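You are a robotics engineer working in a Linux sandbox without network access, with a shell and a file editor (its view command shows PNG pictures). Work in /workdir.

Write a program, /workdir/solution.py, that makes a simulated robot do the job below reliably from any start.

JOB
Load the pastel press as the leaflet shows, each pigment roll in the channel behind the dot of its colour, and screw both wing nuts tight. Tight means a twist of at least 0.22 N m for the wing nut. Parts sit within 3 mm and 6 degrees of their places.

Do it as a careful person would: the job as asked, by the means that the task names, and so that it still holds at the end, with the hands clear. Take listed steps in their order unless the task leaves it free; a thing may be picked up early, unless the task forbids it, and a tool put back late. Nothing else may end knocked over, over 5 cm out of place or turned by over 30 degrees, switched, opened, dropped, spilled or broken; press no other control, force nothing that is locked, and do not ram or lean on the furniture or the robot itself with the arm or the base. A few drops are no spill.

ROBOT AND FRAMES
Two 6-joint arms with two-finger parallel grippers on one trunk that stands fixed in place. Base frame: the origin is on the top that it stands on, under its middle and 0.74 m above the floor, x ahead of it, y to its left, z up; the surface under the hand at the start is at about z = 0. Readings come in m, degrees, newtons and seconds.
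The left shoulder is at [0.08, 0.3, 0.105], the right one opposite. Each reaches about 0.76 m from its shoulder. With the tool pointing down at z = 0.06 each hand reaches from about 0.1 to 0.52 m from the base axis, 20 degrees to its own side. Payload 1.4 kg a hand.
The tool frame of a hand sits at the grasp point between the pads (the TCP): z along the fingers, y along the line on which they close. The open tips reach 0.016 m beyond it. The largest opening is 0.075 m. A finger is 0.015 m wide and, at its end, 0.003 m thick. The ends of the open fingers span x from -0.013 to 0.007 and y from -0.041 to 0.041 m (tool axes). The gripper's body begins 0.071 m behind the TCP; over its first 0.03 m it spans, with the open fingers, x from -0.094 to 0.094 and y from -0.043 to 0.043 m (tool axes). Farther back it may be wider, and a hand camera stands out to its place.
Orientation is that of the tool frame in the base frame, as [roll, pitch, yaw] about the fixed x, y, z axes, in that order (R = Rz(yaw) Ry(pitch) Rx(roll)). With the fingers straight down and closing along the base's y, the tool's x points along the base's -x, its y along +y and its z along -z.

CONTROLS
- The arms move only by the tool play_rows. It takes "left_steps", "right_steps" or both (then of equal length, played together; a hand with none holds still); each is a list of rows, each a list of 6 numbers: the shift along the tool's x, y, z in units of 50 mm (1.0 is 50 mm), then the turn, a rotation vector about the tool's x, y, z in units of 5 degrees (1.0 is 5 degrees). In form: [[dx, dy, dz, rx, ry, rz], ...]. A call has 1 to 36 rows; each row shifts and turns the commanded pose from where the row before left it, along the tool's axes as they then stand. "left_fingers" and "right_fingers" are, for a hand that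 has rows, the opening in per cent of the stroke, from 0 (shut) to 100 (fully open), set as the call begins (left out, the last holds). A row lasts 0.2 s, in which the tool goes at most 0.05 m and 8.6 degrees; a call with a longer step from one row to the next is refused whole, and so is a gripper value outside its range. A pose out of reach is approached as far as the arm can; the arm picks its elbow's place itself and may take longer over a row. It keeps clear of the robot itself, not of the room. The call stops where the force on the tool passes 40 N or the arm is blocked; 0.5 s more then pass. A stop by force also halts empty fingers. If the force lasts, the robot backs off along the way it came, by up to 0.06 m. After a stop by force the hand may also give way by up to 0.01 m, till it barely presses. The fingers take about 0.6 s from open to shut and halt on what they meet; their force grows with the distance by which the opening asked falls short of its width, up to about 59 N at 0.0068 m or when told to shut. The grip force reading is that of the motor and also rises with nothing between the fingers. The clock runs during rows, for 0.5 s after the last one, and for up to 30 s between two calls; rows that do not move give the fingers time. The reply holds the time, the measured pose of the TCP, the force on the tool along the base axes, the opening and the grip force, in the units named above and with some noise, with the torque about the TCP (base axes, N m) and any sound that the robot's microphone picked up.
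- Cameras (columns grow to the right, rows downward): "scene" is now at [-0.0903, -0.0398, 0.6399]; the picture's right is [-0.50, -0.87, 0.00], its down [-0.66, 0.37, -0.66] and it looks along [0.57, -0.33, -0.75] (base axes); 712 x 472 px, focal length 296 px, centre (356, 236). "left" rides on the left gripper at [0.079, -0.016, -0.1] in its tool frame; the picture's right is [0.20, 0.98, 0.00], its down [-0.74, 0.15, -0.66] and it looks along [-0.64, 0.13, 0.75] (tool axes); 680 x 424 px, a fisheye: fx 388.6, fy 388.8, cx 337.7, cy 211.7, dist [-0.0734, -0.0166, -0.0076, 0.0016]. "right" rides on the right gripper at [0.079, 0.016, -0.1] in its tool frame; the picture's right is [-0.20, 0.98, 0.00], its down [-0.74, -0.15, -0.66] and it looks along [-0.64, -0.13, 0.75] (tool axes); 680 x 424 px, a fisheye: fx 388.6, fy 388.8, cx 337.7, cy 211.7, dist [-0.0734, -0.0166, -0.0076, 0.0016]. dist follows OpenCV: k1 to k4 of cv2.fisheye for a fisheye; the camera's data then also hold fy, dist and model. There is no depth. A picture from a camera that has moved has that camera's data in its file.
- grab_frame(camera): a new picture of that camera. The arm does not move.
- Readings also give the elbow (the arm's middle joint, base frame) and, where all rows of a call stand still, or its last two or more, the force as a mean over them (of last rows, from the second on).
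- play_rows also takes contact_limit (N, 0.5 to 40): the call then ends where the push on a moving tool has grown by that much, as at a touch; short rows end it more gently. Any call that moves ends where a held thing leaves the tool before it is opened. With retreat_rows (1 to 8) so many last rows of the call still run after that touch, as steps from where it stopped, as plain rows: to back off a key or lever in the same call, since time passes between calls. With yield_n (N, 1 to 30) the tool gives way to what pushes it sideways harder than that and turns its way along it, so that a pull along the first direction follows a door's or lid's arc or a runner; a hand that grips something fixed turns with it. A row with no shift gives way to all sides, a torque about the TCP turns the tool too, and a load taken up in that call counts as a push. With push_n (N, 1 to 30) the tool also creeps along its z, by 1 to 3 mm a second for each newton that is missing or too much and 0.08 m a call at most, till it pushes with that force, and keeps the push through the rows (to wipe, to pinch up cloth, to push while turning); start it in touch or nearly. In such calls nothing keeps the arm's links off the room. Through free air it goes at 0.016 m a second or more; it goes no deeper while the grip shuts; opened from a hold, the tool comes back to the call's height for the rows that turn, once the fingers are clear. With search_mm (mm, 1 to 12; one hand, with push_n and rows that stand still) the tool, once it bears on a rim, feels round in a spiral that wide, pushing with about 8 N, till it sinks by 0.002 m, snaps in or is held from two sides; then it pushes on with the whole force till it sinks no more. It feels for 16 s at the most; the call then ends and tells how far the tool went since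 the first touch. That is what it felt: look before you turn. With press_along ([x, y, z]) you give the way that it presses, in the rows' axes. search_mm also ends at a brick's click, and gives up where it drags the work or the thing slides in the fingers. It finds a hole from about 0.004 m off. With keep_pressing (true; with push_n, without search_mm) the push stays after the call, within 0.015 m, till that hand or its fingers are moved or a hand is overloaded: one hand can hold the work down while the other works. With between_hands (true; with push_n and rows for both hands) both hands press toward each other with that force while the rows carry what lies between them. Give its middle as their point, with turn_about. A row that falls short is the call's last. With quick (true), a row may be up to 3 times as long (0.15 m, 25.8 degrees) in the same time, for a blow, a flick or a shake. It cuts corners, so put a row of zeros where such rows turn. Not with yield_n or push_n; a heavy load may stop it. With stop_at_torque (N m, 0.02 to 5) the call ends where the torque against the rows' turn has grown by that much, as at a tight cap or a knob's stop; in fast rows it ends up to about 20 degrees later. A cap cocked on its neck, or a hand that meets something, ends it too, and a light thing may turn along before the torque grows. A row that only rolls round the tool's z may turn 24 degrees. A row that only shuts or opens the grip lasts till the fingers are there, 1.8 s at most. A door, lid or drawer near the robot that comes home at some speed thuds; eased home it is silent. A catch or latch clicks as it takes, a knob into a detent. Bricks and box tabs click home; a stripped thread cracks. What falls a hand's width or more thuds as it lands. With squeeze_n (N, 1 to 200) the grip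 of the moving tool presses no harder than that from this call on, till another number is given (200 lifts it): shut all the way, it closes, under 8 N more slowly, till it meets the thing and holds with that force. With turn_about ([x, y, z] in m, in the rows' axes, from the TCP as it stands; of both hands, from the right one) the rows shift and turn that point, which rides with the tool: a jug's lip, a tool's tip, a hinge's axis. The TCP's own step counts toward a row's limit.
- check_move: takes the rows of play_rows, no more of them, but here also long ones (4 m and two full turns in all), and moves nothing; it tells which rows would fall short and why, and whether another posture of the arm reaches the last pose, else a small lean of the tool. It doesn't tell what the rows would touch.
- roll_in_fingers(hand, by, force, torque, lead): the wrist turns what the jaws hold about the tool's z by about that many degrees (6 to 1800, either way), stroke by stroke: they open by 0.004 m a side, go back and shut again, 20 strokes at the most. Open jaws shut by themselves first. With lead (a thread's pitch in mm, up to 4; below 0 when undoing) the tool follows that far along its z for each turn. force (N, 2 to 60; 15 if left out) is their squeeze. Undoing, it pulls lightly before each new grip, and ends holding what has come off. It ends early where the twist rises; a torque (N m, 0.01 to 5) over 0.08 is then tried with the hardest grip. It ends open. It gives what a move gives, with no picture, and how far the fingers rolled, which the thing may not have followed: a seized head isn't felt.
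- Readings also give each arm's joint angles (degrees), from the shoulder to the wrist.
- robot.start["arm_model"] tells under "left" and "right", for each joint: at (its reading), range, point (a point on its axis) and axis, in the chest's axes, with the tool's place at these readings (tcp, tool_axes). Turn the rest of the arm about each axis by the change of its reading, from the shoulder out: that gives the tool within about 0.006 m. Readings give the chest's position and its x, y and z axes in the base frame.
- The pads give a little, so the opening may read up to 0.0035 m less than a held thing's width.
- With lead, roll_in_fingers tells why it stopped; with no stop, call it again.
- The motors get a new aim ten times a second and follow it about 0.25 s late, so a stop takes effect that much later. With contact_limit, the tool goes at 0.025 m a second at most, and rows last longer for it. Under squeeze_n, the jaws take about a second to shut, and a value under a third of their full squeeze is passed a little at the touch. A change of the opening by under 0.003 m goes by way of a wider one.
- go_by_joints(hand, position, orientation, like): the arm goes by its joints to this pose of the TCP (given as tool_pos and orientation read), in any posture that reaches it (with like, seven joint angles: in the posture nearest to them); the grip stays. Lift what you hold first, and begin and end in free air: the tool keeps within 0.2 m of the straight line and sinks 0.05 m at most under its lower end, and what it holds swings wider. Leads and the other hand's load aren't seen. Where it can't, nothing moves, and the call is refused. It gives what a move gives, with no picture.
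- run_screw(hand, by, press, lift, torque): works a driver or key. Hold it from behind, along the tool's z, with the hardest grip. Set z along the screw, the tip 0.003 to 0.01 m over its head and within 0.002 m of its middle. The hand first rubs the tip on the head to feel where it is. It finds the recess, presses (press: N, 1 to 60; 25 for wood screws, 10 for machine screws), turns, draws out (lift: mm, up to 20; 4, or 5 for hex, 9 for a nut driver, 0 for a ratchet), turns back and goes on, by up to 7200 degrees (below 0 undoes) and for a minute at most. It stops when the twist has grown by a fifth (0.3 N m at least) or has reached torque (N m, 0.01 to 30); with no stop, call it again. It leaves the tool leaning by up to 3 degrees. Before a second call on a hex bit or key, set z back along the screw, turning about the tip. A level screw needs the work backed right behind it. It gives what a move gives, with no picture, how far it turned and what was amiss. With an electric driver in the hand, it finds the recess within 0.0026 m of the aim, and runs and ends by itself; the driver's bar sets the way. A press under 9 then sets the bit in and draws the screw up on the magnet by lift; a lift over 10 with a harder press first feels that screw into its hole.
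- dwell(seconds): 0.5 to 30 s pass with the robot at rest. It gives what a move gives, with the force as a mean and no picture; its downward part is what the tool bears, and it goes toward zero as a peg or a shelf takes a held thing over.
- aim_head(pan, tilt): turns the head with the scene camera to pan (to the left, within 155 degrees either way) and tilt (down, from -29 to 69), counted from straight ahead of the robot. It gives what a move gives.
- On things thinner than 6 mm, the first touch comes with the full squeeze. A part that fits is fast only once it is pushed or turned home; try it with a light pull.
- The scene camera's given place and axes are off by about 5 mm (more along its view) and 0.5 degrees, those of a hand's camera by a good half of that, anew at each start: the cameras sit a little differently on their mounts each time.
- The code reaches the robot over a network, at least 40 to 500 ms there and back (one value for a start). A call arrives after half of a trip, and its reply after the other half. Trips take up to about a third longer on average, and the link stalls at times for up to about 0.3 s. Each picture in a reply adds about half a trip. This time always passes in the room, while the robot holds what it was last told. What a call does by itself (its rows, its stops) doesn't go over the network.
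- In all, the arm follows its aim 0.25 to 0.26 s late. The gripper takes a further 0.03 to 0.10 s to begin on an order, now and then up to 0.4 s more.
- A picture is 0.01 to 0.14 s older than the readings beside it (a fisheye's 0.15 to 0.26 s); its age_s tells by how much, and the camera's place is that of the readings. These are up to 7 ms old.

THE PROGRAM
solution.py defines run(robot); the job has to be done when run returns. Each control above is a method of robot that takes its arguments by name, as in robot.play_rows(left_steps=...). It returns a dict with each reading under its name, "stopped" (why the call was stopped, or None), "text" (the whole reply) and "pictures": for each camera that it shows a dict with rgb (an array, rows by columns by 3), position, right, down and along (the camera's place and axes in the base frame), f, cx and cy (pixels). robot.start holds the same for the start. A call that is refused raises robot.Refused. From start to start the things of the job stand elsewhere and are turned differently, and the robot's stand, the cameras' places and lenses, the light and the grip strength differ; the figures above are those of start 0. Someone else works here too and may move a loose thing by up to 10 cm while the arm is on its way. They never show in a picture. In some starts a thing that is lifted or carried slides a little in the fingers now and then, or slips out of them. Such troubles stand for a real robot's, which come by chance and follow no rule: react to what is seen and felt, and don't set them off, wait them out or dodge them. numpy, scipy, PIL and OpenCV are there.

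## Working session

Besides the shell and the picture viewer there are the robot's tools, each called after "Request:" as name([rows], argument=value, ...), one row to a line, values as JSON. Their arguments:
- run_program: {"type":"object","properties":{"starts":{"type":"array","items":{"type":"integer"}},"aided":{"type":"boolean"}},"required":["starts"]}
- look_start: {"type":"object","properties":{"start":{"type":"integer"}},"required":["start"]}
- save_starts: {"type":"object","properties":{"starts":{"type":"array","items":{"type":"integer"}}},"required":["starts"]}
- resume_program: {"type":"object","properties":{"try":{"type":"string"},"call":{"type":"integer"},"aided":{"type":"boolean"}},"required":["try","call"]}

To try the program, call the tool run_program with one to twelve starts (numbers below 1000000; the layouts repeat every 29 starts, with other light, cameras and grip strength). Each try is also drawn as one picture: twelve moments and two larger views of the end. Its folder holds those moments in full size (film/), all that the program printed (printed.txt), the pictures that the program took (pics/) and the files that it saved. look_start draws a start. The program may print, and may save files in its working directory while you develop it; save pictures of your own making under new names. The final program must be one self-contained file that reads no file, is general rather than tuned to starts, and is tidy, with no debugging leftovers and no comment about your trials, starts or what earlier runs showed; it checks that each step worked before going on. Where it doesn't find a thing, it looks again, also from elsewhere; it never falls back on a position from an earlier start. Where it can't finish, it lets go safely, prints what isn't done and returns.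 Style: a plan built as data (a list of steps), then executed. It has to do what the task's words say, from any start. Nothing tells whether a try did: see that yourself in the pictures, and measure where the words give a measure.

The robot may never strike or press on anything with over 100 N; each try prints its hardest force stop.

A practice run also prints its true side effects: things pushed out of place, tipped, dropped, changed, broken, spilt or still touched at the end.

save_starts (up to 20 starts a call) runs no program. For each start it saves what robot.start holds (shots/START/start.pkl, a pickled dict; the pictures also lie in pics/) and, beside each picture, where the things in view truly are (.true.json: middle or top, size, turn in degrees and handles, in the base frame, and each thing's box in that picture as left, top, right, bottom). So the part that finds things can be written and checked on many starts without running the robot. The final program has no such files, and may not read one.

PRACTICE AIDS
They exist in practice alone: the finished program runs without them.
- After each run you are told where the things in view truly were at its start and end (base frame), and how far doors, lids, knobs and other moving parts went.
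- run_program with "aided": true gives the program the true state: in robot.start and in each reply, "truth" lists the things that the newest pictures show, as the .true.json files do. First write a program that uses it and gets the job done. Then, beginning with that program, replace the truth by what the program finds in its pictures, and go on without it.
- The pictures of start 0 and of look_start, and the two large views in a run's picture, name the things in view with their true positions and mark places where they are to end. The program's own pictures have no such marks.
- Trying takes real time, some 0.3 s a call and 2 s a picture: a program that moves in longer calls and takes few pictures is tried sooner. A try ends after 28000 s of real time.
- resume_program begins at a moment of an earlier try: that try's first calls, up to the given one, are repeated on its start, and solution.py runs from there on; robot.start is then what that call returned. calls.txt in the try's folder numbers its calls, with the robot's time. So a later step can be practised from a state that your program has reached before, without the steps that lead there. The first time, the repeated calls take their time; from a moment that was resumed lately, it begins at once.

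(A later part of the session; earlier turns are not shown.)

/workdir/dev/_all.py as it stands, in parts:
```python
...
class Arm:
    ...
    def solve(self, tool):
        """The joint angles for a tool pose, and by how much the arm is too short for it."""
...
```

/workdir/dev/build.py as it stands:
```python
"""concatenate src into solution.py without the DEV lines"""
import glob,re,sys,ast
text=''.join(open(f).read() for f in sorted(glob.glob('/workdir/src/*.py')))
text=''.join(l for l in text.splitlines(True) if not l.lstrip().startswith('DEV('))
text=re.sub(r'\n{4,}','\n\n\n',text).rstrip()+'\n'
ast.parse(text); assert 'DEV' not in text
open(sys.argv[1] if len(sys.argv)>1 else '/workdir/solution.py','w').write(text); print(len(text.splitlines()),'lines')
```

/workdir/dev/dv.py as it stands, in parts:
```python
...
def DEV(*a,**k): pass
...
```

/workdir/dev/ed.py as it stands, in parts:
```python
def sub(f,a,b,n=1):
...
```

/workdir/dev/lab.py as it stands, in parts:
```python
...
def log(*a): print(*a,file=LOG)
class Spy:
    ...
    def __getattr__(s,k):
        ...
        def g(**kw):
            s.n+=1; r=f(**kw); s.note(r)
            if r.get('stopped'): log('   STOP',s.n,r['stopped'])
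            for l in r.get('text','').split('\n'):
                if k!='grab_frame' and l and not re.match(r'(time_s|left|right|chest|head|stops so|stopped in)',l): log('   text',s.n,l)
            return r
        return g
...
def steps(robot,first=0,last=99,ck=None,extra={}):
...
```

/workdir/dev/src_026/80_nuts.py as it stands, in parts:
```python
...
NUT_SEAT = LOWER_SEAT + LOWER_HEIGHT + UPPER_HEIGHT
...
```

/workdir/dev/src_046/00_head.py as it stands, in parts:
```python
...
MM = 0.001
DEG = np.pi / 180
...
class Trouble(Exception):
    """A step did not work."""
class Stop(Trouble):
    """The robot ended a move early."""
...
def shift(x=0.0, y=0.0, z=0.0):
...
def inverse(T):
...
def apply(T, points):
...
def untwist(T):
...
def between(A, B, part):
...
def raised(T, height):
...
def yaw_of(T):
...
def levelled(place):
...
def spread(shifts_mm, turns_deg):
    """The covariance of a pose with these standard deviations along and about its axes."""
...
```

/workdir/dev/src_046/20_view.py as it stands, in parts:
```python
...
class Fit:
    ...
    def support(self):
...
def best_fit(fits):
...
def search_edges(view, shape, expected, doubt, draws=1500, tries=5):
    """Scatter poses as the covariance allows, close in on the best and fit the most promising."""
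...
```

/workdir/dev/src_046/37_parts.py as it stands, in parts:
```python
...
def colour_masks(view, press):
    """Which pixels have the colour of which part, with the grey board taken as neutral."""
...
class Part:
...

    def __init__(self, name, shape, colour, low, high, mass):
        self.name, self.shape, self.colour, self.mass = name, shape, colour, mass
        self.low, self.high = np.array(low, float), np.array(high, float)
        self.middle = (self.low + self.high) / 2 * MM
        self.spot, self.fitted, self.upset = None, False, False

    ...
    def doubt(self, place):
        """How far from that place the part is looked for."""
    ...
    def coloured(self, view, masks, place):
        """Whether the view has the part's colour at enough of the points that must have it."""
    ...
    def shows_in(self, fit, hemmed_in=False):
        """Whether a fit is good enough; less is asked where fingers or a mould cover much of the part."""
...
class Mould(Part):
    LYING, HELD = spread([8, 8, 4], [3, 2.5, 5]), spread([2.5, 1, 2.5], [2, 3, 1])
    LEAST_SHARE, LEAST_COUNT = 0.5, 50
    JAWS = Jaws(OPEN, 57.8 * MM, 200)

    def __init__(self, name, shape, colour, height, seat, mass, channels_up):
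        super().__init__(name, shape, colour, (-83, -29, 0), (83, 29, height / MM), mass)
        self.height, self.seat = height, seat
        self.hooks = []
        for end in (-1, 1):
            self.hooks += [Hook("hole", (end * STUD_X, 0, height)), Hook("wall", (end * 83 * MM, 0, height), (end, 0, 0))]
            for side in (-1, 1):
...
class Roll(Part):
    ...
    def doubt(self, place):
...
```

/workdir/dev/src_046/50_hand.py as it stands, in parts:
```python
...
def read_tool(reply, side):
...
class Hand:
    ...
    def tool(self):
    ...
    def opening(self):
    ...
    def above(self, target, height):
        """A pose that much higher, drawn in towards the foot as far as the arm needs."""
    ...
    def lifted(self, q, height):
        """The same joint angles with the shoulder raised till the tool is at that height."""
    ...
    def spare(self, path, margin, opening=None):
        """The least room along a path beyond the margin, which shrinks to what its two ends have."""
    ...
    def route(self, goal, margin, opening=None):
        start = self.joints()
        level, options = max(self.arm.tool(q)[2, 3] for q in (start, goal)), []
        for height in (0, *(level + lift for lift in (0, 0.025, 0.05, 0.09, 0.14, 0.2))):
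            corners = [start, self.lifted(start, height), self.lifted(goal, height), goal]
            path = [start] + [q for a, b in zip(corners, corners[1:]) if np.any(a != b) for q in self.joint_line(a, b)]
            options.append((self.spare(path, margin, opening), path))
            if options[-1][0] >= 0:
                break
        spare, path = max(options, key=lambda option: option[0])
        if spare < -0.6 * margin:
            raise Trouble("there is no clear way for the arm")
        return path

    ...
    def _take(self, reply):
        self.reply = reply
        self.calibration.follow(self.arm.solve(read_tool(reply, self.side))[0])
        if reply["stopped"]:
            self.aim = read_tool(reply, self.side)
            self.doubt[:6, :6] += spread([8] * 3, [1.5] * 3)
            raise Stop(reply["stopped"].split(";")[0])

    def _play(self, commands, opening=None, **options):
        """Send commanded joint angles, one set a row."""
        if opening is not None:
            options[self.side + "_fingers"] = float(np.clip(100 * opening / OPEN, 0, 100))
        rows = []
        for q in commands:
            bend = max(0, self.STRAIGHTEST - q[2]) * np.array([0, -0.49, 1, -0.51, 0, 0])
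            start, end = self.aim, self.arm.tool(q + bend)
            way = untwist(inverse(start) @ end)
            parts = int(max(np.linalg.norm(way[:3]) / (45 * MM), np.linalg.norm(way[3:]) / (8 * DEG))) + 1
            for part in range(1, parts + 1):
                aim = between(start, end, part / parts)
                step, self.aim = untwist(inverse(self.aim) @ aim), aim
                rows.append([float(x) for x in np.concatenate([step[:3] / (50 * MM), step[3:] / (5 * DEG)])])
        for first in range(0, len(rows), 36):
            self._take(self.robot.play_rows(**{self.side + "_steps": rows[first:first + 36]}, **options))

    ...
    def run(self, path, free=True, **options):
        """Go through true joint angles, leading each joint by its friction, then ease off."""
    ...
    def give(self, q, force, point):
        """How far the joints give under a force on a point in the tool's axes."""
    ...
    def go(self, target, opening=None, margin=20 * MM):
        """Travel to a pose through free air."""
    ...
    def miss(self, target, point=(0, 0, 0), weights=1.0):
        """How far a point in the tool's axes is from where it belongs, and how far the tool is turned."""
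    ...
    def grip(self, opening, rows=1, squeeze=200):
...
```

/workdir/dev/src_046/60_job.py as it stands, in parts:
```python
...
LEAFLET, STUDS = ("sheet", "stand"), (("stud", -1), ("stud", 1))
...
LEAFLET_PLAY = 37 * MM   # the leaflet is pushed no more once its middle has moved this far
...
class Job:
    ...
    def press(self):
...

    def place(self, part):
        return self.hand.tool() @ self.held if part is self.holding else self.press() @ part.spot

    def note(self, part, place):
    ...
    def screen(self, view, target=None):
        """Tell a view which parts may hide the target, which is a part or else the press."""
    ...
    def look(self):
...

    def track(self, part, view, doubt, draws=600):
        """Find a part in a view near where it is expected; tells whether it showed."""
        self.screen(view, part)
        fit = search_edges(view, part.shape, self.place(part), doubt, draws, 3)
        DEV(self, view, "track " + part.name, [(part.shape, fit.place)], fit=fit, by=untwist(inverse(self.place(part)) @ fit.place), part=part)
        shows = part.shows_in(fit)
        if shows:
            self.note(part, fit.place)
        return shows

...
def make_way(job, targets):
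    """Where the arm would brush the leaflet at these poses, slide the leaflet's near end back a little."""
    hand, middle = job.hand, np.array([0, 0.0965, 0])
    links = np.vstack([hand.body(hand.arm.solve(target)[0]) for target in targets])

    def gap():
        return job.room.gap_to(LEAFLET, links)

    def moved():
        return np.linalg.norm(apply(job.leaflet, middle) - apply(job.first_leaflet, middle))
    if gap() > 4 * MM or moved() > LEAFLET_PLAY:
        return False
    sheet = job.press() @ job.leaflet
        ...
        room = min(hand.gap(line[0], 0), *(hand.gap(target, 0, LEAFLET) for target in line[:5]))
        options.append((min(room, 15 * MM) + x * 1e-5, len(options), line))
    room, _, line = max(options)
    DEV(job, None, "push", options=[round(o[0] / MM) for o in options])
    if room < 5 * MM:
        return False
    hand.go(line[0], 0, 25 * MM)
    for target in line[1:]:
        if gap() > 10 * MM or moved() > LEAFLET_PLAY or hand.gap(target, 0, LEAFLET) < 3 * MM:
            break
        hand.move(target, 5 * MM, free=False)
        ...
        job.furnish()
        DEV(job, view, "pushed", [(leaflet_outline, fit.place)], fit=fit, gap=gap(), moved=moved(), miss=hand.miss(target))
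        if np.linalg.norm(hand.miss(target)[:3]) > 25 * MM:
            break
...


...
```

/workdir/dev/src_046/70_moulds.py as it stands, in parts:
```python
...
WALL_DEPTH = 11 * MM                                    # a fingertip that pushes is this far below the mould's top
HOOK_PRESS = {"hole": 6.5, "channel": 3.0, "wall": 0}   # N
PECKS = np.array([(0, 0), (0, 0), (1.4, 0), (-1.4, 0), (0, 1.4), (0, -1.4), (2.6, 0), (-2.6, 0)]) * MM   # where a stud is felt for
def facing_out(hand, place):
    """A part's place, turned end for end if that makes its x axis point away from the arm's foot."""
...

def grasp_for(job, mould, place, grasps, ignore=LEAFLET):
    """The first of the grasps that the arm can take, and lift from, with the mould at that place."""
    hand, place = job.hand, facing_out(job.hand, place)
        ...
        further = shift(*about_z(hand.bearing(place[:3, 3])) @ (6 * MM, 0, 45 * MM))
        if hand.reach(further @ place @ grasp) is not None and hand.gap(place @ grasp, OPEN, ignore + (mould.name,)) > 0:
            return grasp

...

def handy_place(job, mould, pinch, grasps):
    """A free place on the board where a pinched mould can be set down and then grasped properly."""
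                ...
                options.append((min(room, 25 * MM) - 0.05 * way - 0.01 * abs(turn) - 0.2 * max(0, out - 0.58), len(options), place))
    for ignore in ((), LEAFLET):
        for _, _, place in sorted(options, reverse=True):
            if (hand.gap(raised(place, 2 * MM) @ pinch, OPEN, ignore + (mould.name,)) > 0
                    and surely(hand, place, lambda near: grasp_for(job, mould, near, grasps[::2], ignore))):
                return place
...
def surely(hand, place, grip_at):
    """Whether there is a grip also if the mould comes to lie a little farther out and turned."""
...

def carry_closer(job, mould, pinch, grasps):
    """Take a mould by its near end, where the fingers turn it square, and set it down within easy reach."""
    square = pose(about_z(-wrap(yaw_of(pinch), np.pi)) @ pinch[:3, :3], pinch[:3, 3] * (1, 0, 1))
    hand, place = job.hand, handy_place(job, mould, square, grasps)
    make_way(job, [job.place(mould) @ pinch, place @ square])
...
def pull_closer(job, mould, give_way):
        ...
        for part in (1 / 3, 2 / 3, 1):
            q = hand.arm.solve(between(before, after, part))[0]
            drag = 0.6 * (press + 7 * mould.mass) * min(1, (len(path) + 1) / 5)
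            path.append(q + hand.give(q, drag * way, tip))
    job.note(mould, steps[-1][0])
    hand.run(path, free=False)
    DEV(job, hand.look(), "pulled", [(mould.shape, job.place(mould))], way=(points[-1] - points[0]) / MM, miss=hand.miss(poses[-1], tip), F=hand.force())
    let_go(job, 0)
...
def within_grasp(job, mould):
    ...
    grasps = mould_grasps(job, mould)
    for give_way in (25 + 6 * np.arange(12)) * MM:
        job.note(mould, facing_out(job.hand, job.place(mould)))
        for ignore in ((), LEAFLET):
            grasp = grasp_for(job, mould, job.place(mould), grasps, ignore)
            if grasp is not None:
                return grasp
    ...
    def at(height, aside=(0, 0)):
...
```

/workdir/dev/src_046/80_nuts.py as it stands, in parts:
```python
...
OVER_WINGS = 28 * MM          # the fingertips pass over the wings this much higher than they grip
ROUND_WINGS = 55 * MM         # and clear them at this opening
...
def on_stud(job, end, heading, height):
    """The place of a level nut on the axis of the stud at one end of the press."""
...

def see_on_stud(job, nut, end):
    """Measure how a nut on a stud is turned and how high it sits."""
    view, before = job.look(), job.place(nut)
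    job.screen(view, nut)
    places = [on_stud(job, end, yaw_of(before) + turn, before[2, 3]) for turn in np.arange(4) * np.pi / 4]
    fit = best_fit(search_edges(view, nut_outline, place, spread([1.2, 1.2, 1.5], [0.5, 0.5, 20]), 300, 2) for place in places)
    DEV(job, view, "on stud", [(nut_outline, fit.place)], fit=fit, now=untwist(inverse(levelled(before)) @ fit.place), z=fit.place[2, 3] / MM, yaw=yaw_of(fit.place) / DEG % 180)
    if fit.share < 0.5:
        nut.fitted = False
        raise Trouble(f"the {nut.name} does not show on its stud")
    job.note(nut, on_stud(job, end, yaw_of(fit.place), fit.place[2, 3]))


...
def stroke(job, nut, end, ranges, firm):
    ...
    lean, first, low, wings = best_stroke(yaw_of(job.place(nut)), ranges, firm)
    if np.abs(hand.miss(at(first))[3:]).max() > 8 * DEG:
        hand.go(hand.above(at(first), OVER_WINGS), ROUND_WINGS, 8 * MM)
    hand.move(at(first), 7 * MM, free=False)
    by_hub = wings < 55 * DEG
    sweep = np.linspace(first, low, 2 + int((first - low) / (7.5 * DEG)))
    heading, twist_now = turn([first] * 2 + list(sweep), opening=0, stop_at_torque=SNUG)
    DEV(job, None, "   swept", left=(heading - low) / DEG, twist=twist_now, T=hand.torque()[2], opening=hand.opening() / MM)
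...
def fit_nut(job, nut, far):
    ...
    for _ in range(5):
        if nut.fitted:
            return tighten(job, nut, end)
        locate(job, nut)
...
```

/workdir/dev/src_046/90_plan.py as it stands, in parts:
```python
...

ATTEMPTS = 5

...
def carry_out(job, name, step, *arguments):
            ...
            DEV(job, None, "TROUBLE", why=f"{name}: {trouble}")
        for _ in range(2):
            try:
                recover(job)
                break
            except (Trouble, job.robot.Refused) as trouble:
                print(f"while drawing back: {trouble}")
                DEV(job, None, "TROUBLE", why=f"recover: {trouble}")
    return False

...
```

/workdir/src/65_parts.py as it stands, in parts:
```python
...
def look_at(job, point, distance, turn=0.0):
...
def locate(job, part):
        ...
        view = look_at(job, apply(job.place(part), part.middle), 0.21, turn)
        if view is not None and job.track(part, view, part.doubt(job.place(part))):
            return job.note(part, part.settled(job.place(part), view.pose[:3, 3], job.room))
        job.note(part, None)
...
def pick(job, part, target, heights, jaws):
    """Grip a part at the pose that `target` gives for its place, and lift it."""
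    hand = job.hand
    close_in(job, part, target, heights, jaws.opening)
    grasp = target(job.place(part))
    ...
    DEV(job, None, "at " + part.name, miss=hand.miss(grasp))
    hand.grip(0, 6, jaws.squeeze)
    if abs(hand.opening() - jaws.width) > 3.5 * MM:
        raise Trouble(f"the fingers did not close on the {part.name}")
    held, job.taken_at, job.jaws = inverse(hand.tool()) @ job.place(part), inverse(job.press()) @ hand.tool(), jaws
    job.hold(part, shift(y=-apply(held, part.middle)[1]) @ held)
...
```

```bash
cd /workdir; grep -h -E "pushed|push opt" runs/046_*/log.txt | cut -c1-110 | sed 's/ miss.*//; s/share.*n [0-9]* //' | paste -sd' ' | sed 's/ \([0-9]* push opt\)/\n\1/g' | sed 's/options=\[[^]]*\]//; s/[0-9]* pushed //g' | cut -c1-260; cat dev/pulls.py; grep -n "def best_fit" -A6 src/20_view.py; grep -n "def search_edges" -A25 src/20_view.py
```

```text
26 push options=[  17. -998.   17. -998.   16. -999.    8. -999.   17. -998.   14. -998.    8. -999.    2. -99 gap=-0.013 moved=0.007 gap=-0.005 moved=0.013 gap=-0.003 moved=0.018 gap=0.001 moved=0.024 gap=0.005 moved=0.03 gap=0.01 moved=0.036
174 push options=[-998. -998. -998. -998.   16. -999.   16. -999. -998. -998. -998. -998.   16. -999.   16. -9 gap=0. moved=0.044
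131 push options=[-998. -998.   17. -998.   16. -999.   16. -999.   17. -998.   17. -998.   16. -999.   16. -9 gap=0.002 moved=0.018 gap=0.012 moved=0.024
26 push options=[  17. -998.   17. -998.   16. -999.   13. -999.   17. -998.   17. -998.   11. -999.    5. -99 gap=-0.024 moved=0.004 gap=-0.013 moved=0.01 gap=-0.012 moved=0.015 gap=-0.008 moved=0.021 gap=-0.005 moved=0.026 gap=0.002 moved=0.032 gap=0.008 mov
157 push  gap=-0.003 moved=0.008 gap=-0.001 moved=0.016 gap=0.002 moved=0.023 gap=0.005 moved=0.031 gap=0.007 moved=0.038
117 push options=[  17. -998.   17. -998.   16. -999.   11. -999. -998. -998. -998. -998. -999. -999. -999. -9 gap=-0.031 moved=0.009 gap=-0.028 moved=0.014 gap=-0.022 moved=0.02 gap=-0.013 moved=0.025 gap=-0.003 moved=0.032 gap=0.003 moved=0.037
from lab import *
def mock(s):
    st=start_of(s); T=truth_of(s); b=[t for t in T if t['name']=='press work board']
    b=b[0] if b else dict(centre=[.45,-.257,.011],yaw=135)
    class R: start=st; n=0; truth={}
    job=Job(R); press=flat_pose(*b['centre'][:2],b['yaw']*DEG); job.hand=Hand(R,'left' if press[1,3]>0 else 'right',job.room,press)
    k=0
    for t in T:
        P=flat_pose(*t['centre'][:2],t['yaw']*DEG,t['centre'][2])
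        if t['name']=='leaflet': job.leaflet=job.first_leaflet=inverse(press)@flat_pose(*t['centre'][:2],t['yaw']*DEG)@shift(0,-.0965)
        for p in job.parts:
            if NAMES[p.name]==t['name'] and p.spot is None: p.spot=inverse(press)@P@shift(*-p.middle); break
    job.furnish(); return job
if __name__=='__main__':
  dv.DEV=lambda *a,**k:None
  ims=[]
  for s in eval(sys.argv[1]):
    job=mock(s); hand=job.hand; foot=hand.arm.foot; im=np.full((470,470,3),255,np.uint8); k=520; c=apply(job.press(),(-.05,.08,0))
    def px(p): return (int(235-(p[1]-c[1])*k),int(235-(p[0]-c[0])*k))
    def box(P,a,b,col,w=1): cv2.polylines(im,[np.array([px(p) for p in apply(P,[(-a,-b,0),(a,-b,0),(a,b,0),(-a,b,0)])])],True,col,w,cv2.LINE_AA)
    for r in (.5,.6,.7): cv2.circle(im,px(foot),int(r*k),(200,200,200),1)
    box(job.press(),.38,.15,(0,0,0)); box(job.press()@shift(0,-.006),.111,.061,(0,0,0)); line=f'{s:2d}'; box(job.press()@job.leaflet@shift(0,.0965),.21,.0965,(255,0,0)); cv2.circle(im,px(foot),int(.042*k),(0,0,0),1)
    NL=lambda:[x for x in job.room.boxes if x not in LEAFLET]
    for m,col in ((job.lower,(0,160,0)),(job.upper,(160,0,160))):
        t0=time.time(); G=mould_grasps(job,m); box(job.place(m),.083,.029,col,2); line+=f' | {m.name[:1].upper()}:'
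        for n in range(9):
            job.note(m,facing_out(hand,job.place(m))); g=grasp_for(job,m,job.place(m),G,()); g=grasp_for(job,m,job.place(m),G) if g is None else g
            if g is not None: line+=f" grasp sh{hand.gap(job.place(m)@g,OPEN,NL())/MM:.0f}"; break
            try:
                gw=(25+6*n)*MM; p=end_pinch(job,m,job.place(m),.002,gw)
                if p is not None:
                    line+=f" pinch L{180-tilt_of(p)/DEG:.0f} sh{hand.gap(job.place(m)@p,OPEN,NL())/MM:.0f}"; place=handy_place(job,m,p,G); job.note(m,place); box(place,.083,.029,(0,140,255)); continue
                hook,st=plan_pull(job,m,gw); N=len(st)-1; st=st[:6 if hook.kind=='hole' else 10]; axes=st[0][1]; place=st[-1][0]; sh=min(hand.gap(hook_pose(hand,p,hook,a),0,NL()) for p,a in st)
            except Trouble as e: line+=' '+str(e); break
            line+=f" {hook.kind[0].upper()}{N}({','.join(str(round(x)) for x in axes/DEG)})sh{sh/MM:.0f}"; job.note(m,place); box(place,.083,.029,col); cv2.polylines(im,[np.array([px(apply(p,hook.point)) for p,_ in st])],False,(0,0,255),1,cv2.LINE_AA)
        line+=f' [{time.time()-t0:.0f}s]'; job.note(m,raised(job.press(),m.seat))
        for r,x in zip(job.rolls,(-1,0,1)): job.note(r,job.press()@shift(x*CHANNEL_PITCH,0,.042))
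    print(line,flush=True); cv2.putText(im,str(s),(5,20),0,.7,(0,0,0),2); ims.append(im)
  cv2.imwrite(sys.argv[2],tile(ims,1900))
219:def best_fit(fits):
220-    return max(fits, key=lambda fit: fit.score)
221-
222-
223-def fit_edges(view, shape, expected, doubt, start=None, reaches=(8, 5, 3, 2, 2)):
224-    """Move a shape from `start` onto the picture's edges, held near `expected` by the covariance."""
225-    place = expected if start is None else start
265:def search_edges(view, shape, expected, doubt, draws=1500, tries=5):
266-    """Scatter poses as the covariance allows, close in on the best and fit the most promising."""
267-    random, root = np.random.default_rng(0), np.linalg.cholesky(doubt)
268-    rows = shape(apply(inverse(expected), view.pose[:3, 3]) / MM).rows()
269-    rows = rows[random.permutation(len(rows))[:90]]
270-    twists = random.normal(size=(draws, 6)) @ root.T
271-    for tolerance, scatter in ((14, 0.25), (8, 0.1), (5, 0.04)):
272-        best = twists[np.argsort(-rough_scores(view, rows, expected, twists, tolerance))[:draws // 30]]
273-        twists = np.vstack([best, np.repeat(best, 15, 0) + scatter * random.normal(size=(15 * len(best), 6)) @ root.T])
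274-    starts = [np.zeros(6)]
275-    for draw in twists[np.argsort(-rough_scores(view, rows, expected, twists, 4))]:
276-        if len(starts) < tries and all(np.linalg.norm(np.linalg.solve(root, draw - s)) > 0.8 for s in starts):
277-            starts.append(draw)
278-    return best_fit(fit_edges(view, shape, expected, doubt, expected @ twist(start)) for start in starts)
279-
280-
```

```bash
cd /workdir; cat > /tmp/e1.py <<'EOF'
from ed import sub
# 1 short rows
sub('50_hand.py','''        if reply["stopped"]:
            self.aim = read_tool(reply, self.side)
            self.doubt[:6, :6] += spread([8] * 3, [1.5] * 3)
            raise Stop(reply["stopped"].split(";")[0])
''','''        cut_short = reply["stopped"] or next((reading for reading in reply if "out of reach" in reading), None)
        if cut_short:
            self.aim = read_tool(reply, self.side)
            self.doubt[:6, :6] += spread([8] * 3, [1.5] * 3)
            raise Stop(cut_short.split(";")[0])
''')
sub('50_hand.py','''            start, end = self.aim, self.arm.tool(q + bend)
''','''            start, end = self.aim, self.arm.tool(np.clip(q + bend, self.arm.low + DEG, self.arm.high - DEG))
''')
# 7 dodge
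sub('50_hand.py','''        for height in (0, *(level + lift for lift in (0, 0.025, 0.05, 0.09, 0.14, 0.2))):
            corners = [start, self.lifted(start, height), self.lifted(goal, height), goal]
            path =''','''        heights = (0, *(level + lift for lift in (0, 0.025, 0.05, 0.09, 0.14, 0.2)))
        for dodge, height in product(np.array([0, 7, -7, 15, -15]) * DEG, heights):
            corners = [start, *(self.lifted(q, height) + dodge * np.eye(6)[0] for q in (start, goal)), goal]
            path =''')
sub('50_hand.py','''            options.append((self.spare(path, margin, opening), path))
            if options[-1][0] >= 0:
                break
''','''            options.append((self.spare(path, margin, opening) - 2 * MM * (dodge != 0), path))
            if options[-1][0] >= -2 * MM * (dodge != 0):
                break
''')
sub('60_job.py','''    def place(self, part):
''','''    def leaflet_play(self):
        """How much farther the leaflet may be pushed."""
        middle = (0, 0.0965, 0)
        return max(0.0, LEAFLET_PLAY - np.linalg.norm(apply(self.leaflet, middle) - apply(self.first_leaflet, middle)))

    def place(self, part):
''')
sub('60_job.py','''    hand, middle = job.hand, np.array([0, 0.0965, 0])
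''','''    hand = job.hand
''')
sub('60_job.py','''
    def moved():
        return np.linalg.norm(apply(job.leaflet, middle) - apply(job.first_leaflet, middle))
    if gap() > 4 * MM or moved() > LEAFLET_PLAY:''','''    if gap() > 4 * MM or not job.leaflet_play():''')
sub('60_job.py','''or moved() > LEAFLET_PLAY or hand''','''or not job.leaflet_play() or hand''')
sub('60_job.py','''moved=moved(),''','''play=job.leaflet_play(),''')
sub('70_moulds.py','''def grasp_for(job, mould, place, grasps, ignore=LEAFLET):
''','''def has_room(hand, mould, target, give_way):
    """Whether the open hand has room at a mould, if the leaflet may have to give way that far."""
    return hand.gap(target, OPEN, (mould.name,)) > -give_way and hand.gap(target, OPEN, LEAFLET + (mould.name,)) > 0


def grasp_for(job, mould, place, grasps, give_way):
''')
sub('70_moulds.py','''is not None and hand.gap(place @ grasp, OPEN, ignore + (mould.name,)) > 0:''','''is not None and has_room(hand, mould, place @ grasp, give_way):''')
sub('70_moulds.py','''def handy_place(job, mould, pinch, grasps):''','''def handy_place(job, mould, pinch, grasps, give_way):''')
sub('70_moulds.py','''    for ignore in ((), LEAFLET):
        for _, _, place in sorted(options, reverse=True):
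            if (hand.gap(raised(place, 2 * MM) @ pinch, OPEN, ignore + (mould.name,)) > 0
                    and surely(hand, place, lambda near: grasp_for(job, mould, near, grasps[::2], ignore))):''','''    for play in (0, give_way, np.inf):
        for _, _, place in sorted(options, reverse=True):
            if (has_room(hand, mould, raised(place, 2 * MM) @ pinch, play)
                    and surely(hand, place, lambda near: grasp_for(job, mould, near, grasps[::2], play))):''')
sub('70_moulds.py','''def carry_closer(job, mould, pinch, grasps):''','''def carry_closer(job, mould, pinch, grasps, give_way):''')
sub('70_moulds.py','''handy_place(job, mould, square, grasps)''','''handy_place(job, mould, square, grasps, give_way)''')
sub('70_moulds.py','''    for give_way in (25 + 6 * np.arange(12)) * MM:
        job.note(mould, facing_out(job.hand, job.place(mould)))
        for ignore in ((), LEAFLET):
            grasp = grasp_for(job, mould, job.place(mould), grasps, ignore)
''','''    for brush in np.arange(1, 17) * 5 * MM:
        give_way = 0.75 * job.leaflet_play() + brush
        job.note(mould, facing_out(job.hand, job.place(mould)))
        for play in (0, give_way):
            grasp = grasp_for(job, mould, job.place(mould), grasps, play)
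''')
sub('70_moulds.py','''carry_closer(job, mould, pinch, grasps)
''','''carry_closer(job, mould, pinch, grasps, give_way)
''')
# 3, 9
sub('70_moulds.py','''            q = hand.arm.solve(between(before, after, part))[0]
            drag = 0.6 * (press + 7 * mould.mass) * min(1, (len(path) + 1) / 5)
            path.append(q + hand.give(q, drag * way, tip))
    job.note(mould, steps[-1][0])
    hand.run(path, free=False)
''','''            ramp = min(1, (len(path) + 1) / 5)
            q = hand.arm.solve(shift(*ramp * SLACK * (hook.kind == "wall") * way) @ between(before, after, part))[0]
            path.append(q + hand.give(q, ramp * 0.6 * (press + 7 * mould.mass) * way, tip))
    job.note(mould, steps[-1][0])
    with suppress(Stop):
        hand.run(path, free=False)
''')
sub('70_moulds.py','''HOOK_PRESS =''','''SLACK = 6 * MM                                          # and goes about this far before the mould follows
HOOK_PRESS =''')
# 4
sub('65_parts.py','''    hand.grip(0, 6, jaws.squeeze)
    if abs(hand.opening() - jaws.width) > 3.5 * MM:
        raise Trouble(f"the fingers did not close on the {part.name}")
''','''    for _ in range(2):
        hand.grip(0, 6, jaws.squeeze)
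        DEV(job, None, "gripped", opening=hand.opening() / MM)
        if abs(hand.opening() - jaws.width) < 3.5 * MM:
            break
    else:
        raise Trouble(f"the fingers did not close on the {part.name}")
''')
sub('90_plan.py','ATTEMPTS = 5','ATTEMPTS = 8')
# 6
sub('60_job.py','''    def track(self, part, view, doubt, draws=600):
        """Find a part in a view near where it is expected; tells whether it showed."""
        self.screen(view, part)
        fit = search_edges(view, part.shape, self.place(part), doubt, draws, 3)
''','''    def track(self, part, view, doubt, strayed=None):
        """Find a part in a view near where it is expected, or as far off as it may have strayed; tells whether it showed."""
        self.screen(view, part)
        fit = search_edges(view, part.shape, self.place(part), doubt, 600, 3)
        if strayed is not None:
            fit = max(fit, search_edges(view, part.shape, self.place(part), strayed, 9000, 8), key=lambda fit: fit.support())
''')
sub('65_parts.py','''job.track(part, view, part.doubt(job.place(part))):
            return''','''job.track(part, view, part.doubt(job.place(part)), part.STRAYED):
            return''')
sub('37_parts.py','''    """

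    def __init__(self, name, shape, colour, low, high, mass):''','''    """

    STRAYED = None

    def __init__(self, name, shape, colour, low, high, mass):''')
sub('37_parts.py','''    LEAST_SHARE, LEAST_COUNT = 0.5, 50
''','''    STRAYED = spread([25, 18, 3], [2, 2.5, 14])
    LEAST_SHARE, LEAST_COUNT = 0.5, 50
''')
# 8
sub('80_nuts.py','''def see_on_stud(job, nut, end):
    """Measure how a nut on a stud is turned and how high it sits."""
    view, before = job.look(), job.place(nut)
    job.screen(view, nut)
    places = [on_stud(job, end, yaw_of(before) + turn, before[2, 3]) for turn in np.arange(4) * np.pi / 4]
    fit = best_fit(search_edges(view, nut_outline, place, spread([1.2, 1.2, 1.5], [0.5, 0.5, 20]), 300, 2) for place in places)
    DEV(job, view, "on stud", [(nut_outline, fit.place)], fit=fit, now=untwist(inverse(levelled(before)) @ fit.place), z=fit.place[2, 3] / MM, yaw=yaw_of(fit.place) / DEG % 180)
    if fit.share < 0.5:
        nut.fitted = False
        raise Trouble(f"the {nut.name} does not show on its stud")
    job.note(nut, on_stud(job, end, yaw_of(fit.place), fit.place[2, 3]))
''','''def fit_on_stud(job, nut, end, view, yaw, heights):
    """The best fit of a nut on a stud, near one of these heights and turned any way."""
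    job.screen(view, nut)
    places = [on_stud(job, end, yaw + turn, height) for turn, height in product(np.arange(4) * np.pi / 4, heights)]
    return best_fit(search_edges(view, nut_outline, place, spread([1.2, 1.2, 1.5], [0.5, 0.5, 20]), 300, 2) for place in places)


def see_on_stud(job, nut, end):
    """Measure how a nut on a stud is turned and how high it sits."""
    view, before = job.look(), job.place(nut)
    fit = fit_on_stud(job, nut, end, view, yaw_of(before), [before[2, 3]])
    DEV(job, view, "on stud", [(nut_outline, fit.place)], fit=fit, now=untwist(inverse(levelled(before)) @ fit.place), z=fit.place[2, 3] / MM, yaw=yaw_of(fit.place) / DEG % 180)
    if fit.share < 0.5:
        nut.fitted = False
        raise Trouble(f"the {nut.name} does not show on its stud")
    job.note(nut, on_stud(job, end, yaw_of(fit.place), fit.place[2, 3]))


def is_on_stud(job, nut, end):
    """Look from several sides whether a nut that has been lost sight of near its stud sits on it."""
    top = on_stud(job, end, 0, STUD_TOP)[:3, 3]
    if nut.spot is not None and np.linalg.norm(job.place(nut)[:3, 3] - top) > 45 * MM:
        return False
    for turn in np.array([0, 25, -25]) * DEG:
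        view = look_at(job, top, 0.18, turn)
        if view is not None:
            fit = fit_on_stud(job, nut, end, view, 0, np.linspace(NUT_SEAT, STUD_TOP - 2 * MM, 4))
            DEV(job, view, "is on stud", [(nut_outline, fit.place)], fit=fit, z=fit.place[2, 3] / MM, brass=nut.coloured(view, colour_masks(view, job.press()), fit.place))
            if nut.shows_in(fit) and nut.coloured(view, colour_masks(view, job.press()), fit.place):
                job.note(nut, on_stud(job, end, yaw_of(fit.place), fit.place[2, 3]))
                return True
    return False
''')
sub('80_nuts.py','''        if nut.fitted:
            return tighten''','''        nut.fitted = nut.fitted or is_on_stud(job, nut, end)
        if nut.fitted:
            return tighten''')
sub('80_nuts.py','''    if np.abs(hand.miss(at(first))[3:]).max() > 8 * DEG:
        hand.go(hand.above(at(first), OVER_WINGS), ROUND_WINGS, 8 * MM)
''','''    over = hand.above(at(first), OVER_WINGS)
    if np.any(np.abs(hand.miss(over)) > np.repeat([8 * MM, 8 * DEG], 3)):
        hand.go(over, ROUND_WINGS, 8 * MM)
''')
# 2
sub('80_nuts.py','''    by_hub = wings < 55 * DEG
    sweep = np.linspace(first, low, 2 + int((first - low) / (7.5 * DEG)))
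''','''    by_hub, pace = wings < 55 * DEG, (3.5 if firm or job.place(nut)[2, 3] < NUT_SEAT + 2 * MM else 7.5) * DEG
    sweep = np.linspace(first, low, 2 + int((first - low) / pace))
''')
sub('/workdir/dev/lab.py','''            if r.get('stopped'): log('   STOP',s.n,r['stopped'])
''','''            if r.get('stopped'): log('   STOP',s.n,r['stopped'])
            for key in r:
                if 'out of reach' in key: log('   SHORT',s.n,r[key])
''')
sub('/workdir/dev/pulls.py','''g=grasp_for(job,m,job.place(m),G,()); g=grasp_for(job,m,job.place(m),G) if g is None else g''','''gw=.75*job.leaflet_play()+(5+5*n)*MM; g=grasp_for(job,m,job.place(m),G,0); g=grasp_for(job,m,job.place(m),G,gw) if g is None else g''')
sub('/workdir/dev/pulls.py','''gw=(25+6*n)*MM; ''','')
sub('/workdir/dev/pulls.py','''handy_place(job,m,p,G)''','handy_place(job,m,p,G,gw)')
EOF
PYTHONPATH=dev python /tmp/e1.py; sed -n 1,40p src/00_head.py; grep -n "class Fit" -A28 src/20_view.py; grep -n "class Stop" -B4 -A3 src/*.py
```

```text
"""Load the pastel press: lower mould, three pigment rolls, upper mould, two wing nuts.

The arm's readings are some millimetres and degrees off, so the working hand first calibrates
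itself against the press with its own camera, and every part is placed by what that camera sees.
Lengths are in metres and angles in radians unless a name or a comment says otherwise.
"""
from dataclasses import dataclass
from functools import cache, cached_property, partial
from heapq import heappop, heappush
from itertools import count, groupby
from typing import NamedTuple

import cv2
import numpy as np
from scipy.optimize import least_squares
from scipy.spatial.transform import Rotation

MM = 0.001
DEG = np.pi / 180
UP = np.array([0.0, 0.0, 1.0])


class Trouble(Exception):
    """A step did not work."""


class Stop(Trouble):
    """The robot ended a move early."""


# ------------------------------------------------------------------------------------ geometry

def rotation(vector):
    return cv2.Rodrigues(np.asarray(vector, float))[0]


def rotation_vector(R):
    w = np.array([R[2, 1] - R[1, 2], R[0, 2] - R[2, 0], R[1, 0] - R[0, 1]]) / 2
    sine = np.linalg.norm(w)
    angle = np.arctan2(sine, (np.trace(R) - 1) / 2)
202:class Fit:
203-    """A pose found in a picture, what the picture says about it, and how well the edges agree."""
204-    place: np.ndarray
205-    information: np.ndarray
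206-    share: float = 0.0
207-    count: int = 0
208-    score: float = -np.inf
209-
210-    def support(self):
211-        return self.share * self.count
212-
213-    def noise(self):
214-        """The covariance of the pose, allowing for errors that neighbouring edge points share."""
215-        vague = np.linalg.inv(spread([100] * 3, [30] * 3))
216-        return 4 * np.linalg.inv(self.information + vague) + spread([0.1] * 3, [0.04] * 3)
217-
218-
219-def best_fit(fits):
220-    return max(fits, key=lambda fit: fit.score)
221-
222-
223-def fit_edges(view, shape, expected, doubt, start=None, reaches=(8, 5, 3, 2, 2)):
224-    """Move a shape from `start` onto the picture's edges, held near `expected` by the covariance."""
225-    place = expected if start is None else start
226-    stiffness = np.linalg.inv(doubt)
227-    to_camera = inverse(view.pose)
228-    for reach in reaches:
229-        points, pixels, normals, signs = seen_edges(view, shape, place)
230-        if len(points) < 8:
src/00_head.py-23-class Trouble(Exception):
src/00_head.py-24-    """A step did not work."""
src/00_head.py-25-
src/00_head.py-26-
src/00_head.py:27:class Stop(Trouble):
src/00_head.py-28-    """The robot ended a move early."""
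src/00_head.py-29-
src/00_head.py-30-
```

```bash
cd /workdir; sed -n 230,263p src/20_view.py; PYTHONPATH=dev python - <<'EOF'
from ed import sub
sub('00_head.py','from dataclasses import dataclass','from contextlib import suppress\nfrom dataclasses import dataclass')
sub('00_head.py','count, groupby','count, groupby, product')
EOF
cd dev; (python pulls.py '(0,1,2,3,4,5,6,7,8,9,10,11,12,13)' ../v/a.png > /tmp/p1.txt 2>&1 &  python pulls.py '(14,15,16,17,18,19,20,21,22,23,24,25,26,27,28)' ../v/b.png > /tmp/p2.txt 2>&1; wait); cat /tmp/p1.txt /tmp/p2.txt | cut -c1-250
```

```text
        if len(points) < 8:
            return Fit(expected, np.zeros((6, 6)))
        offsets, contrast = view.nearest_edges(pixels, normals, reach, signs)
        targets = pixels + offsets[:, None] * normals
        trust = np.clip((contrast - 0.015) / 0.08, 0, 1)
        for _ in range(3):
            relative = to_camera @ place
            in_camera = apply(relative, points)
            here = view.pixels(in_camera)
            moved = view.pixels(in_camera[:, None] + 1e-5 * relative[:3, :3].T)
            slope = np.einsum("nkc,nc->nk", moved - here[:, None], normals) / 1e-5
            jacobian = np.hstack([slope, np.cross(points, slope)])
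            miss = ((here - targets) * normals).sum(1)
            weight = trust / (1 + (miss / (0.25 * reach)) ** 2) / (0.35 * reach) ** 2
            information = jacobian.T @ (jacobian * weight[:, None])
            away = untwist(inverse(expected) @ place)
            pull = jacobian.T @ (weight * miss) + stiffness @ away
            place = place @ twist(-np.linalg.solve(information + stiffness, pull))
    agree = (contrast > 0.025) * np.exp(-(miss / 0.9) ** 2)
    return Fit(place, information, float(agree.mean()), len(points), float(agree.sum() - away @ stiffness @ away / 2))


def rough_scores(view, rows, expected, twists, tolerance):
    """How well outline points lie on edges, for many small moves away from a pose at once."""
    relative = inverse(view.pose) @ expected
    turns = relative[:3, :3] @ Rotation.from_rotvec(twists[:, 3:]).as_matrix()
    points = rows[:, :3] @ turns.transpose(0, 2, 1) + apply(relative, twists[:, :3])[:, None]
    pixels = view.pixels(points)
    along = view.pixels(points + MM * rows[:, 3:6] @ turns.transpose(0, 2, 1)) - pixels
    way = np.rint(np.arctan2(-along[..., 0], along[..., 1]) * 8 / np.pi).astype(int) % 8
    u, v = np.moveaxis(np.clip(np.rint(pixels), 0, (view.width - 1, view.height - 1)).astype(int), 2, 0)
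    closeness = np.maximum(0, 1 - view.edge_distances[v, u, way] / tolerance)
    return np.where(view.shows(pixels), closeness, 0.25).mean(1)

 0 | L: H4(0,55,0)sh24 pinch L52 sh30 grasp sh25 [0s] | U: W4(0,45,0)sh7 pinch L45 sh-9 grasp sh12 [0s]
 1 | L: C6(0,45,-20)sh28 pinch L50 sh38 grasp sh29 [1s] | U: grasp sh9 [0s]
 2 | L: C8(0,55,0)sh31 pinch L42 sh37 grasp sh31 [1s] | U: grasp sh50 [0s]
 3 | L: pinch L40 sh12 grasp sh3 [0s] | U: grasp sh-11 [0s]
 4 | L: H3(0,35,0)sh-19 grasp sh-32 [0s] | U: grasp sh38 [0s]
 5 | L: H3(0,50,-20)sh-16 pinch L50 sh-14 grasp sh8 [1s] | U: pinch L30 sh-33 grasp sh3 [1s]
 6 | L: C6(0,55,-35)sh42 pinch L48 sh47 grasp sh42 [1s] | U: grasp sh37 [0s]
 7 | L: pinch L30 sh43 grasp sh2 [0s] | U: grasp sh-26 [0s]
 8 | L: grasp sh72 [0s] | U: grasp sh35 [0s]
 9 | L: pinch L38 sh241 grasp sh288 [0s] | U: W6(0,50,-65)sh-1000 H5(0,55,-50)sh95 pinch L52 sh86 grasp sh43 [11s]
10 | L: H5(0,50,-35)sh24 pinch L48 sh26 grasp sh17 [0s] | U: pinch L45 sh13 grasp sh8 [0s]
11 | L: pinch L45 sh360 grasp sh273 [0s] | U: H6(15,55,-65)sh179 pinch L52 sh231 grasp sh276 [3s]
12 | L: pinch L50 sh-6 grasp sh3 [0s] | U: grasp sh32 [0s]
13 | L: pinch L45 sh22 grasp sh6 [0s] | U: W2(15,60,-50)sh-27 W2(15,60,-65)sh-1000 H7(15,55,-80)sh-21 pinch L57 sh-23 grasp sh1 [13s]
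14 | L: C9(0,55,-50)sh-0 pinch L48 sh-5 grasp sh1 [2s] | U: grasp sh25 [0s]
15 | L: C9(-15,60,50)sh-32 pinch L42 sh-34 grasp sh0 [1s] | U: H12(0,40,0)sh-38 H2(0,35,0)sh-37 grasp sh-37 [1s]
16 | L: C11(-15,60,80)sh176 pinch L52 sh226 grasp sh276 [4s] | U: H3(-15,45,0)sh205 pinch L48 sh172 grasp sh276 [0s]
17 | L: grasp sh18 [0s] | U: pinch L48 sh-7 grasp sh3 [1s]
18 | L: H3(0,45,-50)sh56 pinch L45 sh56 grasp sh35 [1s] | U: pinch L57 sh-13 grasp sh25 [0s]
19 | L: pinch L50 sh270 grasp sh228 [0s] | U: H2(0,50,0)sh54 pinch L52 sh7 grasp sh228 [0s]
20 | L: C5(15,55,-50)sh-5 pinch L50 sh6 grasp sh22 [1s] | U: grasp sh-14 [0s]
21 | L: H3(0,45,0)sh32 pinch L45 sh34 grasp sh29 [0s] | U: pinch L45 sh42 grasp sh29 [0s]
22 | L: grasp sh8 [0s] | U: grasp sh-32 [0s]
23 | L: pinch L42 sh54 grasp sh53 [0s] | U: grasp sh44 [0s]
24 | L: grasp sh266 [0s] | U: W5(0,50,-80)sh-1000 H9(15,60,-50)sh52 H4(15,55,0)sh88 pinch L52 sh57 grasp sh55 [20s]
25 | L: pinch L45 sh264 grasp sh269 [0s] | U: H4(0,50,-35)sh82 pinch L52 sh63 grasp sh269 [0s]
26 | L: C8(0,55,0)sh14 pinch L48 sh16 grasp sh13 [1s] | U: pinch L48 sh13 grasp sh5 [0s]
27 | L: grasp sh5 [0s] | U: grasp sh60 [0s]
28 | L: grasp sh270 [0s] | U: pinch L52 sh77 grasp sh286 [0s]
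```

```bash
cd /workdir; PYTHONPATH=dev python - <<'EOF'
from ed import sub
sub('60_job.py','''fit = max(fit, search_edges(view, part.shape, self.place(part), strayed, 9000, 8), key=lambda fit: fit.support())''','''fit = best_fit([fit, search_edges(view, part.shape, self.place(part), strayed, 9000, 8)])''')
EOF
cat dev/dv.py | head -20; python dev/build.py /tmp/s.py; python -m pyflakes /tmp/s.py 2>&1 | head; cat > solution.py <<'EOF'
import sys; sys.path.insert(0,'/workdir/dev')
from lab import *
@guarded
def run(robot): steps(robot)
EOF
rm -rf dev/src_048; cp -r src dev/src_048
```

```text
"""dev helpers"""
import sys,glob,pickle,json,os
sys.path.insert(0,'/workdir/dev')
from crop import crop,tile
def source(): return ''.join(open(f).read() for f in sorted(glob.glob('/workdir/src/*.py')))
exec(compile(source(),'/workdir/dev/_all.py','exec'))
open('/workdir/dev/_all.py','w').write(source())
def DEV(*a,**k): pass
np.set_printoptions(suppress=True,linewidth=200,precision=2)
def draw(view,items,k=2,margin=15,gamma=.7,full=False,text=None):
    im=cv2.resize((255*(view.rgb[...,::-1]/255.)**gamma).astype(np.uint8),None,fx=k,fy=k,interpolation=cv2.INTER_CUBIC); A=[]
    for (shape,place),col in zip(items,[(255,0,255),(0,255,0),(0,128,255),(255,255,0)]*5):
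        _,uv,_,_=seen_edges(view,shape,place); A.append(uv)
        for u in uv: cv2.circle(im,tuple(((u+.5)*k).astype(int)),1,col,-1)
    uv=np.vstack(A) if A else []
    if not full and len(uv):
        lo=(np.clip(uv.min(0)-margin,0,[view.width,view.height])*k).astype(int); hi=(np.clip(uv.max(0)+margin,0,[view.width,view.height])*k).astype(int)
        im=im[lo[1]:hi[1],lo[0]:hi[0]].copy()
    if text: cv2.putText(im,text,(3,13),0,0.45,(0,255,255),1)
    return im
2462 lines
python3.13: No module named pyflakes
```

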